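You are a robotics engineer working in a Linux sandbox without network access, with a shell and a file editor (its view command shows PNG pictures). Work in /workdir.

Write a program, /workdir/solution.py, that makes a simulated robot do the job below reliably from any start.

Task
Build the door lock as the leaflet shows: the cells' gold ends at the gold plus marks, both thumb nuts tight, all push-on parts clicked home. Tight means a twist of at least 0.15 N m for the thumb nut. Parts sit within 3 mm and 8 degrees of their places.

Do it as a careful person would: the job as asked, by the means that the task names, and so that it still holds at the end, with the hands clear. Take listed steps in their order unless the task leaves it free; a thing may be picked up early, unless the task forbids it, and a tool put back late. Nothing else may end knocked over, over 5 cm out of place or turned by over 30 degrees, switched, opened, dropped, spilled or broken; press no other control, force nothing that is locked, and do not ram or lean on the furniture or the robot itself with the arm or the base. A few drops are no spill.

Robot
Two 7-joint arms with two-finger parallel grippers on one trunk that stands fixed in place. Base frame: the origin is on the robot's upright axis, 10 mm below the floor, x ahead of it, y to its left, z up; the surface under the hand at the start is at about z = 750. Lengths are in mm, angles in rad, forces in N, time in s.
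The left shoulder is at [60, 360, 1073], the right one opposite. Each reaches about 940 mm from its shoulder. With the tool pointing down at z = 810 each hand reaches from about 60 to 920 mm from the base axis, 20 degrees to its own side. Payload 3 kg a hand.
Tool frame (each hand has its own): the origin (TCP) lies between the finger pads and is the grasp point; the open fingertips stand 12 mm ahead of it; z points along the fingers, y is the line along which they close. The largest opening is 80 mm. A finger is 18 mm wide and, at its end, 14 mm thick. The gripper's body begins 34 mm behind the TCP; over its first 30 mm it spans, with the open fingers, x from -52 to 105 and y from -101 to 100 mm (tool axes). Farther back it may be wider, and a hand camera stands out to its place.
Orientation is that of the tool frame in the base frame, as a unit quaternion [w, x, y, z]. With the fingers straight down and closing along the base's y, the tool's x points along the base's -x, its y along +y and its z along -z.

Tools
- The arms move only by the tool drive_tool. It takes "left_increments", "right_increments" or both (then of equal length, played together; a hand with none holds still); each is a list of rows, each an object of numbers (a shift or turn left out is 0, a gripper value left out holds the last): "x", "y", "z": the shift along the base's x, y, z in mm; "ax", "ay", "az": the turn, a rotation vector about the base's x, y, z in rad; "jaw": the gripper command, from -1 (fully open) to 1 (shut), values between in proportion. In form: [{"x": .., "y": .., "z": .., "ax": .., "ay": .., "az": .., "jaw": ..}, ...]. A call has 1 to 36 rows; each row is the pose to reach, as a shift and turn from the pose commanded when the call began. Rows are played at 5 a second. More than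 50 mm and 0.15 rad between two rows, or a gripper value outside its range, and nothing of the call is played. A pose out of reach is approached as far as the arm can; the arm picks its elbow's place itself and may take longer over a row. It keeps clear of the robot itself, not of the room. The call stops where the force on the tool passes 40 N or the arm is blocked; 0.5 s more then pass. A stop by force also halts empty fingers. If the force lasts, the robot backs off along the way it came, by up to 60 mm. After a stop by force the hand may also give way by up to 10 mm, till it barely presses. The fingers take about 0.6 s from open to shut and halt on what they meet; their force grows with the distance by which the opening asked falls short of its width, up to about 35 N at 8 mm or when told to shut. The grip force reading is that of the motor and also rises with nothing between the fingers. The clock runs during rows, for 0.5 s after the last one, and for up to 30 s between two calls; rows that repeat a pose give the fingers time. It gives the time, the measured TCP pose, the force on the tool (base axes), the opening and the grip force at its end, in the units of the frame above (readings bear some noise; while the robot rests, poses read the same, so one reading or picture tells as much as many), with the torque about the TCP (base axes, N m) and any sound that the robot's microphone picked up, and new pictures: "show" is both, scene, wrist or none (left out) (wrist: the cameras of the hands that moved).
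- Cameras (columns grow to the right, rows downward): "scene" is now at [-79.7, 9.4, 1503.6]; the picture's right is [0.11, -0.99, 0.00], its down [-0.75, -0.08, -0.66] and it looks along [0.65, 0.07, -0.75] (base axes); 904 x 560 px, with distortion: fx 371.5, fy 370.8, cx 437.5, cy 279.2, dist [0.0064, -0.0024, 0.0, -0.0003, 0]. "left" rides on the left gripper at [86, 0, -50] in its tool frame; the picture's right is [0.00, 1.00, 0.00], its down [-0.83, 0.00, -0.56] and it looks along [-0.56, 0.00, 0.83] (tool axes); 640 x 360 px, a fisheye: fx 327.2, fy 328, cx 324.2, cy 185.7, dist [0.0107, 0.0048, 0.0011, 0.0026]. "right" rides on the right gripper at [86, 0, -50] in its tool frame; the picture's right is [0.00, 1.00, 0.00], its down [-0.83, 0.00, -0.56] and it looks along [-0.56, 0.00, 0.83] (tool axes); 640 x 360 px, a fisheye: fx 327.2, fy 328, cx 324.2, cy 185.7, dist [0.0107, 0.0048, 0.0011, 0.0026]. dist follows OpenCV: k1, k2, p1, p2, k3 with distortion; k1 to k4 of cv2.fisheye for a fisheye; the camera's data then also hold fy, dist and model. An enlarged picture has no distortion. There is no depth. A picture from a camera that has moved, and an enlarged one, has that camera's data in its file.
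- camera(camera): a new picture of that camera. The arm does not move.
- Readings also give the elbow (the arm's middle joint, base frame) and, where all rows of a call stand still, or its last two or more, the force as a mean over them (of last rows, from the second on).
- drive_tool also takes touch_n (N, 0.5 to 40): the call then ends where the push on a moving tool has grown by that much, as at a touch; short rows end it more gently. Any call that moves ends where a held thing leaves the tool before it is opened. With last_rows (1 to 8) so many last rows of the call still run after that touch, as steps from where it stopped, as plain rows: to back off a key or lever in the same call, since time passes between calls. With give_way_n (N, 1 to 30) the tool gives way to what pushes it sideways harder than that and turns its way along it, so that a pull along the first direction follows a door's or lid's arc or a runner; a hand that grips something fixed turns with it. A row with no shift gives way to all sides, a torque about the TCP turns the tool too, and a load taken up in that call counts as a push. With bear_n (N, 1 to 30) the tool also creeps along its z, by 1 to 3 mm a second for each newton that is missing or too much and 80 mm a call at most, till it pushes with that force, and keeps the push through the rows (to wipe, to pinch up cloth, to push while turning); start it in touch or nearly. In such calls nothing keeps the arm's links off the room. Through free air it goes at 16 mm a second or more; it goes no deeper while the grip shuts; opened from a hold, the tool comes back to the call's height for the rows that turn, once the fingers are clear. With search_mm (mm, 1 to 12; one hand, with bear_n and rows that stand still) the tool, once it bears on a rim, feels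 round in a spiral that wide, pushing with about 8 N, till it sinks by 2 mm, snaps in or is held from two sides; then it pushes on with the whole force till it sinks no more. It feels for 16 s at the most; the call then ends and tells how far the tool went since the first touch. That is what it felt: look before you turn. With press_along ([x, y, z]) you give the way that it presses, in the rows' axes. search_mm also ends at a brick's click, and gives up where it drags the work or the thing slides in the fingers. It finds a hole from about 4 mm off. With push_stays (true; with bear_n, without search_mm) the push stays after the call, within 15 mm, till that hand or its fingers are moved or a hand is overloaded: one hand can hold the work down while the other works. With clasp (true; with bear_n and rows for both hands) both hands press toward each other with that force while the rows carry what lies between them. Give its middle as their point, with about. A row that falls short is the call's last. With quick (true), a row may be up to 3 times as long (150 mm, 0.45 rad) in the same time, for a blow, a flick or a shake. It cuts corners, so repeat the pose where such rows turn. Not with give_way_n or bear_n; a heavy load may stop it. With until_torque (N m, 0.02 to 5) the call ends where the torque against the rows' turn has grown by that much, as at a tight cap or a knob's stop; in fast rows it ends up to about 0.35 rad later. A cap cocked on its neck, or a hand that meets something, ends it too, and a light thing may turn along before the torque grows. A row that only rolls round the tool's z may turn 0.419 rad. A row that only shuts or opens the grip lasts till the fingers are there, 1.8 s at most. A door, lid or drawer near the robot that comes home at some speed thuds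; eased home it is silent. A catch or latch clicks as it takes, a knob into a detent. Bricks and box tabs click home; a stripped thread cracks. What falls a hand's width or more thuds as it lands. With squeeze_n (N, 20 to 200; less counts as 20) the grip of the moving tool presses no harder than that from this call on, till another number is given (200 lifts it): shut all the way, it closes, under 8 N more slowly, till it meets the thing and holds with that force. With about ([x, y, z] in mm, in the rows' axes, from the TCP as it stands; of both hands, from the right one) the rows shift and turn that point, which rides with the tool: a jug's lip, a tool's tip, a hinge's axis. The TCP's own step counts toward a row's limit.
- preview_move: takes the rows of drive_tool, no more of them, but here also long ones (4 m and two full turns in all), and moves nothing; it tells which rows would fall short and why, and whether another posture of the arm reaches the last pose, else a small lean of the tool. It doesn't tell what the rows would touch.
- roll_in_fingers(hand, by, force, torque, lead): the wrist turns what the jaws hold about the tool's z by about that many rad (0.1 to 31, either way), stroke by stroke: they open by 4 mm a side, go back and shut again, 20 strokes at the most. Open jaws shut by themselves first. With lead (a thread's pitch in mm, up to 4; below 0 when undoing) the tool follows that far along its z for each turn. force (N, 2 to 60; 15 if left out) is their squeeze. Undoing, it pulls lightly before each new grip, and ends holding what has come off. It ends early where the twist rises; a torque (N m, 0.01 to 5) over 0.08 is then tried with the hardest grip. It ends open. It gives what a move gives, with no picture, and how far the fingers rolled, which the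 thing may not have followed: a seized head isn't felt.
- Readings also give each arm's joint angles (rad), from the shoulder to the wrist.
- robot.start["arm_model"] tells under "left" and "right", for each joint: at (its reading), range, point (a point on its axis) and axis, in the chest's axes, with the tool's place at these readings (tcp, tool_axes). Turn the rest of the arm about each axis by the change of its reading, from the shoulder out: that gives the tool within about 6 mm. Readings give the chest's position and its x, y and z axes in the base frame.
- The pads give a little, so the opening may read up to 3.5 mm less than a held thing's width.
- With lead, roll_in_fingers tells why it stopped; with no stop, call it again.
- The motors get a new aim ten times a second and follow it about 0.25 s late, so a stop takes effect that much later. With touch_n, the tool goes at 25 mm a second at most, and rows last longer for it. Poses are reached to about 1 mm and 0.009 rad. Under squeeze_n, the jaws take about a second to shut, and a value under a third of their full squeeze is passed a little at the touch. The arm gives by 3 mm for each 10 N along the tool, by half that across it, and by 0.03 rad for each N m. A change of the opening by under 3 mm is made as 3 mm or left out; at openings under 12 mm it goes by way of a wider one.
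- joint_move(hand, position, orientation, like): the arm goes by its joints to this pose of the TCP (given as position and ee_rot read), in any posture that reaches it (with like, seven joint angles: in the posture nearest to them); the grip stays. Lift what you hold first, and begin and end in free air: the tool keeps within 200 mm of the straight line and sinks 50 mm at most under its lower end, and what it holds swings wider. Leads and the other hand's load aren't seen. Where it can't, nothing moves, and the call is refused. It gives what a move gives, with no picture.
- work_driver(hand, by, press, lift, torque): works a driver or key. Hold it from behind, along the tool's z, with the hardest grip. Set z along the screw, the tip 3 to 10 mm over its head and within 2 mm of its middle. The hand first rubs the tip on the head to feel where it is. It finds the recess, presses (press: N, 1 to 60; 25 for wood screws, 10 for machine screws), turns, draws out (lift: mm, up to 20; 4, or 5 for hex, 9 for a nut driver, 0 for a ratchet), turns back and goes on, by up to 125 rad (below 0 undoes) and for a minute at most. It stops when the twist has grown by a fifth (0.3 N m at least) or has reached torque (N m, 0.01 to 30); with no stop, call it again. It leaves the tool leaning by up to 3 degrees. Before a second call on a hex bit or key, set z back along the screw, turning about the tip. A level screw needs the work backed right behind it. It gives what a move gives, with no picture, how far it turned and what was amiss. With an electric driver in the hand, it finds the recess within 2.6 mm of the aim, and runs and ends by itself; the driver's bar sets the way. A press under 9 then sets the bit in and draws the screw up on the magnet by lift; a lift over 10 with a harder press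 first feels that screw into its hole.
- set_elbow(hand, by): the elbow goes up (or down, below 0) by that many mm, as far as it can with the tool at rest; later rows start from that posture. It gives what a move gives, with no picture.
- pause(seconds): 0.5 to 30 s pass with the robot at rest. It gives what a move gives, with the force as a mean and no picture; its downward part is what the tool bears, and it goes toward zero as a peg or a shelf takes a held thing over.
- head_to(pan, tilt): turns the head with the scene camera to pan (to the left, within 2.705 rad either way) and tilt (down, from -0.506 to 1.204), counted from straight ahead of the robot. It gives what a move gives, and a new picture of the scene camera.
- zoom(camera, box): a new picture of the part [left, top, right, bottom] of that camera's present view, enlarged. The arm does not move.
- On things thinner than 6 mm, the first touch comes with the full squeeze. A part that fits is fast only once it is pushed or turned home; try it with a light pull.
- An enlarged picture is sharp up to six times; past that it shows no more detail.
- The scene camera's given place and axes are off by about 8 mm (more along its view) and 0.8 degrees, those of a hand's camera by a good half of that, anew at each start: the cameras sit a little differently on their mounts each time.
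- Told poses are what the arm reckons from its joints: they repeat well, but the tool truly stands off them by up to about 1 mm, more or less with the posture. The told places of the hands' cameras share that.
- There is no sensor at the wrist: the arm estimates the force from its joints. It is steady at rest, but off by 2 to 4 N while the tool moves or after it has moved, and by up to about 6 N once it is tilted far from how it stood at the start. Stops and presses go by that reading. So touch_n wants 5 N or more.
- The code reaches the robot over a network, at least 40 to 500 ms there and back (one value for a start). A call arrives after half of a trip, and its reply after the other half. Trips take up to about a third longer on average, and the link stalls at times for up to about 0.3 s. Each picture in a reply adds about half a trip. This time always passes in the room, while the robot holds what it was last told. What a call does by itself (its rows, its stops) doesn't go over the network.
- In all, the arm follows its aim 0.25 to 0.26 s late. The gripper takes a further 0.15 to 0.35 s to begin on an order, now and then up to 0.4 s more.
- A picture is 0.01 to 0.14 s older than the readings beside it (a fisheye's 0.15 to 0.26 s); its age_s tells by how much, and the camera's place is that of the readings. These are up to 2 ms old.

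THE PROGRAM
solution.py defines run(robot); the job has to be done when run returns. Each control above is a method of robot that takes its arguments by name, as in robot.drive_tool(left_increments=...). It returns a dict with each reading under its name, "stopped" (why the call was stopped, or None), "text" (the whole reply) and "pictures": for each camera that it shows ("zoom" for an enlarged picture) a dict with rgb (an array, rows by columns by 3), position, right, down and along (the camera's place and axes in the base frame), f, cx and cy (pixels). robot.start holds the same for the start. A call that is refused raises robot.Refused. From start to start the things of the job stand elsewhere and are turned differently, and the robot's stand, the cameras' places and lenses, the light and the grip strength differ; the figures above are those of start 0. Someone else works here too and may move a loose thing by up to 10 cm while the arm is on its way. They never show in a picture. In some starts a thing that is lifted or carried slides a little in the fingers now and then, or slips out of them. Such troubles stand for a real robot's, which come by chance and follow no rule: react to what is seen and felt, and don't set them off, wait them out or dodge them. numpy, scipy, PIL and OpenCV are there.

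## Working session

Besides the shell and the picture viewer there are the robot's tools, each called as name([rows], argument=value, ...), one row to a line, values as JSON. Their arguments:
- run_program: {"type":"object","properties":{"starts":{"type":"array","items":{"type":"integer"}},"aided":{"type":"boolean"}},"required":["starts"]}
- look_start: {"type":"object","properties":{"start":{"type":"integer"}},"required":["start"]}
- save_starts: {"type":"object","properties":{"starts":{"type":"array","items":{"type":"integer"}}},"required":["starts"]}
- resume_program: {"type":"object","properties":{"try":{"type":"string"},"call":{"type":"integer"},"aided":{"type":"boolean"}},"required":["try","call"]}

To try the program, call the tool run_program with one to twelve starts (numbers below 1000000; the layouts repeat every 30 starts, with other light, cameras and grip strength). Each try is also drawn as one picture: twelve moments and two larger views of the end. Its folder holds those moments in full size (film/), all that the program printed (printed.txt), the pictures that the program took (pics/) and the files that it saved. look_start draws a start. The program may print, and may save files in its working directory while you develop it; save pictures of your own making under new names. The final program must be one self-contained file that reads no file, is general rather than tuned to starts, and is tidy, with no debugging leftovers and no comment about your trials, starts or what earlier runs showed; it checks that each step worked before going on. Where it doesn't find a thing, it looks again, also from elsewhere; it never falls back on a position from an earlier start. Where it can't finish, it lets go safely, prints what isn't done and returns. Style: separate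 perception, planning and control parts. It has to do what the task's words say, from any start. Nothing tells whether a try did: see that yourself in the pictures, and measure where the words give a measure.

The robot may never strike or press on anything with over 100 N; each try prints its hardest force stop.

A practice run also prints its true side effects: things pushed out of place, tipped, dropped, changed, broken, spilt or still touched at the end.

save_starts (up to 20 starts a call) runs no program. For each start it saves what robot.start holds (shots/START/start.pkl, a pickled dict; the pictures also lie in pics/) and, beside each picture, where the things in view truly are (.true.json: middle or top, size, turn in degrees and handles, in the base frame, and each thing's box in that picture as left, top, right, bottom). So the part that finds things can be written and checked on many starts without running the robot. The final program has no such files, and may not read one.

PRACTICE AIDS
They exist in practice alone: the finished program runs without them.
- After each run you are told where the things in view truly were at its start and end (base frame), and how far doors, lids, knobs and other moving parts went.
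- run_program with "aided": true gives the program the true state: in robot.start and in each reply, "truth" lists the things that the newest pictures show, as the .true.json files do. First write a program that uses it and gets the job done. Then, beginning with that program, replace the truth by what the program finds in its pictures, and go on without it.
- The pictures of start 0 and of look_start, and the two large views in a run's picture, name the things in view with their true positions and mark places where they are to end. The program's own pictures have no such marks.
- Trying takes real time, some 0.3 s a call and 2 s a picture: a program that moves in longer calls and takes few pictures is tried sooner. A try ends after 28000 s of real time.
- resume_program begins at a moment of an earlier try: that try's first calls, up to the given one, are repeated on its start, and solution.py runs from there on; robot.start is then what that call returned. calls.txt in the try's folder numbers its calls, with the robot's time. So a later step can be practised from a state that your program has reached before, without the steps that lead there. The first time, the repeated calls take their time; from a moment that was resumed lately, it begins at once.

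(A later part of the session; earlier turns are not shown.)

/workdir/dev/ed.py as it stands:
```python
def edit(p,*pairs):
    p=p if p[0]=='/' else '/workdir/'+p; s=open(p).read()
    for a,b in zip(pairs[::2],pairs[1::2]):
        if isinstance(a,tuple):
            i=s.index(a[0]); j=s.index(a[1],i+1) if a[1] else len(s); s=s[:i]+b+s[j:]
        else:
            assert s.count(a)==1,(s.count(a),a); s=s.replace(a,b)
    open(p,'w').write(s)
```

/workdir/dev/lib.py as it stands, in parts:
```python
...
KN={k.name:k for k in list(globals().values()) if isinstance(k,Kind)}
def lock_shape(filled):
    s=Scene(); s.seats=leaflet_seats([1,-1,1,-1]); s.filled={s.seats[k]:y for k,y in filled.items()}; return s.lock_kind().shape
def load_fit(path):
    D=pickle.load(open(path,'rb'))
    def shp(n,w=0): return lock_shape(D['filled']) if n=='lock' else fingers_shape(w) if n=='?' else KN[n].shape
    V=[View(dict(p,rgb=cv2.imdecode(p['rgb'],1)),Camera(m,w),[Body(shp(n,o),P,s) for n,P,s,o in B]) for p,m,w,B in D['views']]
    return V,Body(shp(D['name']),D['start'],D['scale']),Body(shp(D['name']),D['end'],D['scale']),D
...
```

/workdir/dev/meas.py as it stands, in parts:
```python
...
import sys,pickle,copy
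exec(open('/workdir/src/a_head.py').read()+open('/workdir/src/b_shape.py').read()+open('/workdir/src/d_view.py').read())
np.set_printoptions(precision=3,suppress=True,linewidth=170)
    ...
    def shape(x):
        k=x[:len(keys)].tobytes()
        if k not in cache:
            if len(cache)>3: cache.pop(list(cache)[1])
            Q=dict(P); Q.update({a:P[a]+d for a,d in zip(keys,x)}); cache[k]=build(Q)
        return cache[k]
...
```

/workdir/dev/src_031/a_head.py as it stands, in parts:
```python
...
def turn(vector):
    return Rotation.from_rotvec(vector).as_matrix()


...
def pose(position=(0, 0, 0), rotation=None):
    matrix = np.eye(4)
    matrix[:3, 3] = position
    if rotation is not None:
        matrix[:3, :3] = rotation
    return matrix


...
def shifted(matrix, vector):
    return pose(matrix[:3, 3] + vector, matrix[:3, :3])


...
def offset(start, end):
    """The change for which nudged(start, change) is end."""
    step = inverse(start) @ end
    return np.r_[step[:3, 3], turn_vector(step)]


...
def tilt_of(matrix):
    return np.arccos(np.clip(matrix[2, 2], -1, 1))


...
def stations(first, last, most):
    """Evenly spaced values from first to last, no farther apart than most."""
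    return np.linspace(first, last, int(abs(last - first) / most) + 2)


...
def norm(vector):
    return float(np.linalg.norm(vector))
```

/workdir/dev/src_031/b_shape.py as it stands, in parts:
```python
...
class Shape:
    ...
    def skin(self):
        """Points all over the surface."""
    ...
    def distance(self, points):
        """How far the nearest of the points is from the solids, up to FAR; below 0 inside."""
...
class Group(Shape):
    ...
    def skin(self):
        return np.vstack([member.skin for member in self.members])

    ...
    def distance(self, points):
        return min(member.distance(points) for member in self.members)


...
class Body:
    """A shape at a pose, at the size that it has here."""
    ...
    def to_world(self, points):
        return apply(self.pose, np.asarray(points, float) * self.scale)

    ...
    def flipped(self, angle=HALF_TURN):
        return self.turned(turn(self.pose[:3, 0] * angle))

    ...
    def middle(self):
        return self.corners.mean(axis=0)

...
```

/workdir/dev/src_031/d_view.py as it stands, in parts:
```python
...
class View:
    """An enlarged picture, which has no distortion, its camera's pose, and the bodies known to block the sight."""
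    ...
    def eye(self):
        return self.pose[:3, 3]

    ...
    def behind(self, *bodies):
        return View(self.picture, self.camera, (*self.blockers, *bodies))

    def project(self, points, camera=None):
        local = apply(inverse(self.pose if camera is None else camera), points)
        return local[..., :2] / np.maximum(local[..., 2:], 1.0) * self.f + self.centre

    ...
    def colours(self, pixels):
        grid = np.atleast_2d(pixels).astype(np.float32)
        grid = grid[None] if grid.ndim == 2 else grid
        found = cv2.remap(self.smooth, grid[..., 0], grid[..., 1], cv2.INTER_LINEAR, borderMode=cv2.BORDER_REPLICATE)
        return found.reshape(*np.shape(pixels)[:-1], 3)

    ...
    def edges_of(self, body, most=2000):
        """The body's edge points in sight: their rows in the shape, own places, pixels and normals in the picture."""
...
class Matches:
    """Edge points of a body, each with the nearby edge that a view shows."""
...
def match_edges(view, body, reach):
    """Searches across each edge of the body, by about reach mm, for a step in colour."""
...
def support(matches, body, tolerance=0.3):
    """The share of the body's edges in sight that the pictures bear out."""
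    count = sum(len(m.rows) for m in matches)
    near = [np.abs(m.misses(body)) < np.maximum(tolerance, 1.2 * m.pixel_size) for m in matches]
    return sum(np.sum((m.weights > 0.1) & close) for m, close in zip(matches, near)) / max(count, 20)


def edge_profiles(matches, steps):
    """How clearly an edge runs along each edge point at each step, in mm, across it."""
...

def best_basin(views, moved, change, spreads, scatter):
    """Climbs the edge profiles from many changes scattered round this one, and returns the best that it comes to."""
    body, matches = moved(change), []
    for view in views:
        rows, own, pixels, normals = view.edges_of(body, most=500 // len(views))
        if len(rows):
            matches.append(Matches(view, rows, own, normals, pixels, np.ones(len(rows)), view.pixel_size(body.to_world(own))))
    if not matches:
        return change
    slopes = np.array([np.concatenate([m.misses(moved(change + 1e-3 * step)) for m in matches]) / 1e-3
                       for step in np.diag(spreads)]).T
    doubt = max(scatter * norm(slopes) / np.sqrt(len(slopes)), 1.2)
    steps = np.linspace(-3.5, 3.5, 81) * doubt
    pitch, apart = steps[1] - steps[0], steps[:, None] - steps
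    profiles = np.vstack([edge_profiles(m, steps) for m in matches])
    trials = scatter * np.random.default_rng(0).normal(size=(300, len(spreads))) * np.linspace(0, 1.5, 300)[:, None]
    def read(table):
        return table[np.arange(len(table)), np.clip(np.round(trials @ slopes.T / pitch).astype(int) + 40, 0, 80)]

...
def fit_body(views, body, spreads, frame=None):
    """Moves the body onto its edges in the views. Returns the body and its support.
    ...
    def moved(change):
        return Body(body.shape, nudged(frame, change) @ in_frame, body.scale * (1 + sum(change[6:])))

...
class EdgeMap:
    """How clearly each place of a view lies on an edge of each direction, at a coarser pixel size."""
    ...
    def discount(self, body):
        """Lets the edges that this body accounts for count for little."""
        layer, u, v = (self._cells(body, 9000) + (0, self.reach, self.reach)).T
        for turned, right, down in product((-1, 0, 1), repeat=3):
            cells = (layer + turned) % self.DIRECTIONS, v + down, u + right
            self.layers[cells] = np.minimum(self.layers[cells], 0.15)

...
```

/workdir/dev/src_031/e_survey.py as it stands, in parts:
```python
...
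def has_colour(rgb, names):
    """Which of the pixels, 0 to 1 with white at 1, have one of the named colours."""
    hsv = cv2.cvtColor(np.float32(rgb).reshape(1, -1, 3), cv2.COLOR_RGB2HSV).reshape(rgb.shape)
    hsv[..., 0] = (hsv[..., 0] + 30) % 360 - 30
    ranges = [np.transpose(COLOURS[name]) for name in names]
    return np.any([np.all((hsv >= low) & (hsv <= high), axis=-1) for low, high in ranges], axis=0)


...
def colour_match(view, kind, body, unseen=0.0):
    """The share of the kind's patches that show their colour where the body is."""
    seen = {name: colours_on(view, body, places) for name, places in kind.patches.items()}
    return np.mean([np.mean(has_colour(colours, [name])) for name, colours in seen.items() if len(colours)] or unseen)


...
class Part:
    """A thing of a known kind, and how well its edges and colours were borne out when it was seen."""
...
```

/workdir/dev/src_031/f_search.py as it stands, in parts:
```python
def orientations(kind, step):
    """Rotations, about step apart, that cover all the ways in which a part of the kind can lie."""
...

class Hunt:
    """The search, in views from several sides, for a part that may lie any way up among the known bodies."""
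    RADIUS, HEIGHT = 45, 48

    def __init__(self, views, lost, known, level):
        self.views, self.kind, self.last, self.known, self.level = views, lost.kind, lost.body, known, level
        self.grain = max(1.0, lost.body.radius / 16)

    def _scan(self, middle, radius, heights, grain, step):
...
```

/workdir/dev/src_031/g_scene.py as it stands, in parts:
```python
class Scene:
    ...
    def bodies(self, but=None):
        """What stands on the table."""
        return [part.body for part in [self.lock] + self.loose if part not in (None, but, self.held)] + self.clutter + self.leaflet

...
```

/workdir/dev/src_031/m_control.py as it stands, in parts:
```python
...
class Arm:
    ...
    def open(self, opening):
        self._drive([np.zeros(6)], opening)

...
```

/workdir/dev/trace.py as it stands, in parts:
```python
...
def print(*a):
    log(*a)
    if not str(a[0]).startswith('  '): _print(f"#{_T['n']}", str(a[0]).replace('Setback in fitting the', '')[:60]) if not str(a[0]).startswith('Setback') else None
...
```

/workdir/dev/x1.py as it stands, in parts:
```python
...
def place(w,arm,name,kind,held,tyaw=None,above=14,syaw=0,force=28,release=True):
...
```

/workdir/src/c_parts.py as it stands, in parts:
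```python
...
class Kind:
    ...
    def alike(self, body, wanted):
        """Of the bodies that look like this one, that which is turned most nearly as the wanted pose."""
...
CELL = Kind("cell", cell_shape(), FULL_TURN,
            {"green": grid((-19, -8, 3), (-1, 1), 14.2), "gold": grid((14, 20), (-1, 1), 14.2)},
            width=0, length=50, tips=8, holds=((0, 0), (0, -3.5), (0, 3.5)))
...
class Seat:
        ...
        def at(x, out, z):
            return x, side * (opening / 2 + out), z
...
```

```bash
cd /workdir && export OMP_NUM_THREADS=1 && cat > /tmp/p3.py <<'E'
exec(open('/workdir/dev/ed.py').read())
edit('src/f_search.py',('class Hunt:',None),'''def leading(scored, count, apart):
    """The bodies of the best (score, body) pairs, as far as they are apart from each other."""
    kept = []
    for _, body in sorted(scored, key=lambda pair: -pair[0]):
        if len(kept) < count and all(apart(body, other) for other in kept):
            kept.append(body)
    return kept


def fit_apart(views, body):
    """Fits the body to views from different postures of the arm, which disagree a little. Returns the views made to agree, and it."""
    for shift, angle in ((1.0, 0.08), (0.4, 0.03)):
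        frame = pose(body.middle)
        misses = np.array([fit_body([view], body, (shift,) * 3 + (angle / 3,) * 3, frame)[0].middle for view in views]) - body.middle
        views = [view.moved(misses.mean(axis=0) - miss) for view, miss in zip(views, misses)]
        body = body.at(shifted(body.pose, misses.mean(axis=0)))
        body, _ = fit_body(views, body, (0.3,) * 3 + (angle,) * 3, frame)
    return views, body


class Hunt:
    """The search, in views from several sides, for a part that may lie any way up among the known bodies."""
    RADIUS, HEIGHT = 50, 48

    def __init__(self, views, lost, known, level):
        self.views, self.kind, self.last, self.known, self.level = views, lost.kind, lost.body, known, level
        self.grain = max(1.0, lost.body.radius / 13)

    def _slider(self, middle, radius, heights, grain):
        """A function that tries the part, in a given rotation, at every place near middle, and gives the best score and body."""
        span = stations(-radius, radius, 0.8 * grain)
        places = np.array(list(product(middle[0] + span, middle[1] + span, stations(*heights, 1.2 * grain))))
        lookups, tint = [], 0
        for view in self.views:
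            shifts, pixel_size = view.project(places) - view.project(middle), view.pixel_size(middle)
            edge_map = EdgeMap(view, grain / pixel_size, np.abs(shifts).max())
            for body in self.known:
                edge_map.discount(body)
            lookups.append((edge_map, *(np.round(shifts / edge_map.shrink).astype(int) + edge_map.reach).T))
            coloured = np.float32(has_colour(view.smooth / view.camera.white, self.kind.patches))
            u, v = np.clip(view.project(places), 0, view.size - 1).astype(int).T
            tint += cv2.GaussianBlur(coloured, (0, 0), 0.25 * self.last.radius / pixel_size)[v, u]

        def slide(rotation):
            body = self.last.at(pose(rotation=rotation))
            body = body.at(shifted(body.pose, middle - body.middle))
            scores = 0.2 * tint + sum(edge_map.scores(body)[v, u] for edge_map, u, v in lookups)
            scores[places[:, 2] < middle[2] - body.bottom + self.level - 2 * grain] = 0
            return scores.max(), body.at(shifted(body.pose, places[scores.argmax()] - middle))

        return slide

    def _guesses(self, middle):
        """The likeliest few ways for the part to lie about there."""
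        def apart(body, other):
            return norm(offset(self.kind.alike(body, other.pose).pose, other.pose)[3:]) > 0.4

        doubt, random = 0.55 * self.last.radius, np.random.default_rng(0)
        slide = self._slider(middle, doubt, (middle[2] - doubt, middle[2] + doubt), self.grain)
        scored = [slide(rotation) for rotation in orientations(self.kind, 0.35)]
        for count, spread in ((20, 0.12), (10, 0.06)):
            jolts = [np.eye(3), *turn(random.normal(0, spread, (20, 3)))]
            scored = [slide(jolt @ body.pose[:3, :3]) for body in leading(scored, count, apart) for jolt in jolts]
        return leading(scored, 5, apart)

    def _examine(self, guess):
        """Fits the guess. Returns how much speaks for it, and the part."""
        views = [view.behind(*self.known) for view in self.views]
        views, body = fit_apart(views, fit_body(views, guess, (self.grain,) * 3 + (0.08,) * 3, pose(guess.middle))[0])
        share = support([match_edges(view, body, 0.3) for view in views], body)
        quality = (share + np.mean([clarity(view, body) for view in views])) / 2
        inside = body.middle + 0.7 * (body.skin[::9] - body.middle)
        tinted = np.mean([has_colour(view.colours(view.project(inside)) / view.camera.white, self.kind.patches) for view in views])
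        colour = (tinted + np.mean([colour_match(view, self.kind, body, unseen=tinted) for view in views])) / 2
        in_sight = np.mean([len(view.edges_of(body)[0]) for view in views]) / len(body.shape.edges)
        overlap = -min(body.bottom - self.level + 1, -1.5, *(other.distance(body.skin[::3]) for other in self.known)) - 1.5
        evidence = 2 * in_sight * (quality - 0.45) + 0.5 * colour - 0.05 * overlap
        return evidence, Part(self.kind, self.kind.alike(body, self.last.pose), quality - 0.05 * overlap, colour)

    def near(self, point):
        """The likeliest sighting of the part near the point."""
        slide = self._slider(point, self.RADIUS, (self.level, self.level + self.HEIGHT), 1.8 * self.grain)
        places = leading(map(slide, orientations(self.kind, 0.53)), 2, lambda a, b: norm(a.middle - b.middle) > 0.8 * a.radius)
        tried = [self._examine(guess) for place in places for guess in self._guesses(place.middle)]
        if self.kind is not CELL:
            best = max(tried, key=lambda pair: pair[0])[1].body
            tried += [self._examine(best.flipped(k * np.pi / 2)) for k in (1, 2, 3)]
        return max(tried, key=lambda pair: pair[0])[1]
''')
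edit('src/d_view.py','''    def project(self''','''    def moved(self, shift):
        return View(dict(self.picture, position=self.told[:3, 3] + shift), self.camera, self.blockers)

    def project(self''',
'''def best_basin(views''','''def expected_edges(view, body, most):
    """Matches that take each edge to be just where the body has it."""
    rows, own, pixels, normals = view.edges_of(body, most)
    return Matches(view, rows, own, normals, pixels, np.ones(len(rows)), view.pixel_size(body.to_world(own)))


def clarity(view, body):
    """How clearly, on the whole, the view shows edges that run along those of the body."""
    edges = expected_edges(view, body, 400)
    return edge_profiles(edges, np.linspace(-0.3, 0.3, 5)).max(axis=1).mean() if len(edges.rows) > 10 else 0.0


def best_basin(views''',('    body, matches = moved(change), []','    if not matches'),'''    matches = [m for m in (expected_edges(view, moved(change), 500 // len(views)) for view in views) if len(m.rows)]
''')
E
python /tmp/p3.py; cat > dev/t_hunt.py <<'E'
exec(open('/workdir/dev/lib.py').read())
def load_hunt(f):
    V,a,b,D=load_fit(f); K=[Body(lock_shape(D['filled']) if n=='lock' else KN[n].shape,P,D['scale']) for n,P in D['known']]
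    K=[k for k in K if norm(k.middle-D['point'])<k.radius+a.radius+100]
    return Hunt(V,Part(KN[D['name']],a),K,D['level']),D
if __name__=='__main__' and len(sys.argv)>1:
  for f in sys.argv[1:]:
    H,D=load_hunt(glob.glob(f'/workdir/runs/{f[:3]}_start{f[4:].split("/")[0]}/fits/*{f.split("/")[-1]}_hunt.pkl')[0]); t=time.process_time(); r=H.near(D['point'])
    print(f,H.kind.name,(r.body.middle-Z*H.level).round(),f'tilt {tilt_of(r.body.pose):.2f} q {r.support:.2f} col {r.colour:.2f} {time.process_time()-t:.0f}s',flush=True)
E
python dev/t_hunt.py 030/13/{053,078,131} 030/14/{121,291,300} 030/15/{135,142,149,156,163,193} 030/16/{151,158,507,710,717,724,731,738} 030/17/{190,213,252} 031/27/166 031/22/{178,717,726} > /tmp/o1 & python dev/t_hunt.py 030/18/{057,064,101,274,281,288,364,440,606} 031/28/{731,314}  > /tmp/o2; wait; cat /tmp/o1 /tmp/o2
```

```text
030/13/053 circuit board [664. 408.   6.] tilt 0.02 q 0.75 col 0.93 27s
030/13/078 circuit board [632. 341.   5.] tilt 0.01 q 0.61 col 0.79 27s
030/13/131 deadbolt [439. 236.   8.] tilt 0.00 q 0.75 col 0.97 27s
030/14/121 yellow gear [634. -74.  18.] tilt 0.61 q 0.73 col 1.00 9s
030/14/291 sensor [589.  54.  13.] tilt 3.11 q 0.75 col 0.88 8s
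030/14/300 sensor [589.  53.  13.] tilt 3.11 q 0.76 col 0.84 5s
030/15/135 white gear [585. 131.  18.] tilt 1.70 q 0.36 col 0.97 10s
030/15/142 white gear [584. 131.  12.] tilt 2.64 q 0.31 col 0.95 10s
030/15/149 white gear [586. 130.  12.] tilt 1.88 q 0.32 col 0.94 10s
030/15/156 white gear [587. 131.  10.] tilt 2.97 q 0.50 col 0.93 9s
030/15/163 white gear [514.  89.  46.] tilt 2.87 q 0.26 col 0.61 17s
030/15/193 white gear [681. -56.  28.] tilt 1.93 q 0.22 col 0.86 18s
030/16/151 black gear [382. -24.  15.] tilt 2.15 q 0.28 col 0.92 23s
030/16/158 black gear [360.  37.  28.] tilt 1.18 q 0.31 col 0.97 22s
030/16/507 button [416.  55.  37.] tilt 0.03 q 0.83 col 0.90 7s
030/16/710 cell [398.  81.  30.] tilt 1.62 q -0.06 col 0.74 10s
030/16/717 cell [400.  80.  36.] tilt 0.72 q -0.01 col 0.72 10s
030/16/724 cell [405.  81.  34.] tilt 2.75 q 0.15 col 0.71 5s
030/16/731 cell [376. -18.  17.] tilt 0.21 q 0.19 col 0.62 11s
030/16/738 cell [374. -18.  16.] tilt 0.49 q 0.18 col 0.77 5s
030/17/190 sensor [522. -16.  10.] tilt 1.56 q 0.73 col 0.97 5s
030/17/213 sensor [522. -17.  10.] tilt 1.57 q 0.82 col 1.00 4s
030/17/252 sensor [523. -19.  10.] tilt 1.57 q 0.82 col 1.00 8s
031/27/166 sensor [593. 449.   5.] tilt 1.56 q 0.82 col 0.99 4s
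031/22/178 sensor [361.  67.   8.] tilt 0.01 q 0.89 col 0.97 5s
031/22/717 cell [ 482. -120.    8.] tilt 0.02 q 0.79 col 0.89 10s
031/22/726 cell [ 481. -120.    6.] tilt 0.01 q 0.69 col 1.00 11s
030/18/057 circuit board [639.   6.  13.] tilt 0.46 q 0.68 col 0.97 30s
030/18/064 circuit board [640.   6.  13.] tilt 0.46 q 0.66 col 0.97 30s
030/18/101 circuit board [569. -14.   4.] tilt 0.01 q 0.71 col 0.96 31s
030/18/274 motor [542. -43.   6.] tilt 0.07 q 0.65 col 0.93 24s
030/18/281 motor [583. -31.  26.] tilt 0.75 q 0.35 col 0.86 25s
030/18/288 motor [541. -43.   6.] tilt 0.02 q 0.68 col 0.98 24s
030/18/364 motor [541. -43.   6.] tilt 0.02 q 0.69 col 0.98 26s
030/18/440 motor [541. -43.   6.] tilt 0.02 q 0.70 col 0.98 26s
030/18/606 motor [703. -20.  43.] tilt 2.28 q 0.33 col 0.98 26s
031/28/731 relay [491. -63.  18.] tilt 2.18 q 0.38 col 0.95 10s
031/28/314 gear cover [751. 146.  13.] tilt 0.00 q 0.79 col 0.67 37s
```

```bash
cd /workdir && ls && ls src dev && wc src/*.py
```

```text
dev
pics
runs
shots
solution.py
src
start0
dev:
c1.py
cal0.pkl
cal0.py
cal1.pkl
case_fit.pkl
case_fit2.pkl
drops.py
e1.py
e10.py
e11.py
e12.py
e13.py
e14.py
e15.py
e16.py
e17.py
e2.py
e3.py
e4.py
e5.py
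e6.py
e7.py
e8.py
e9.py
ed.py
explib.py
hunts
lib.py
m_case.py
m_case2.py
m_fing.py
m_parts.py
meas.py
mk.sh
mont.py
ortho.py
parts_fit.pkl
r1.py
sensors.pkl
src_028
src_031
stats.py
t.sh
t_cal.py
t_fit.py
t_hunt.py
t_plan.py
t_right.py
t_survey.py
trace.py
x1.py

src:
a_head.py
b_shape.py
c_parts.py
d_view.py
e_survey.py
f_calib.py
f_search.py
g_scene.py
h_reach.py
m_control.py
p_job.py
   122    409   3322 src/a_head.py
   276   1525  12334 src/b_shape.py
   227   1635  12143 src/c_parts.py
   278   1773  14398 src/d_view.py
   182   1151  10004 src/e_survey.py
    76    482   3954 src/f_calib.py
   102    729   6120 src/f_search.py
   120    742   6403 src/g_scene.py
   394   2747  22123 src/h_reach.py
   172    909   8385 src/m_control.py
   416   2108  20057 src/p_job.py
  2365  14210 119243 total
```

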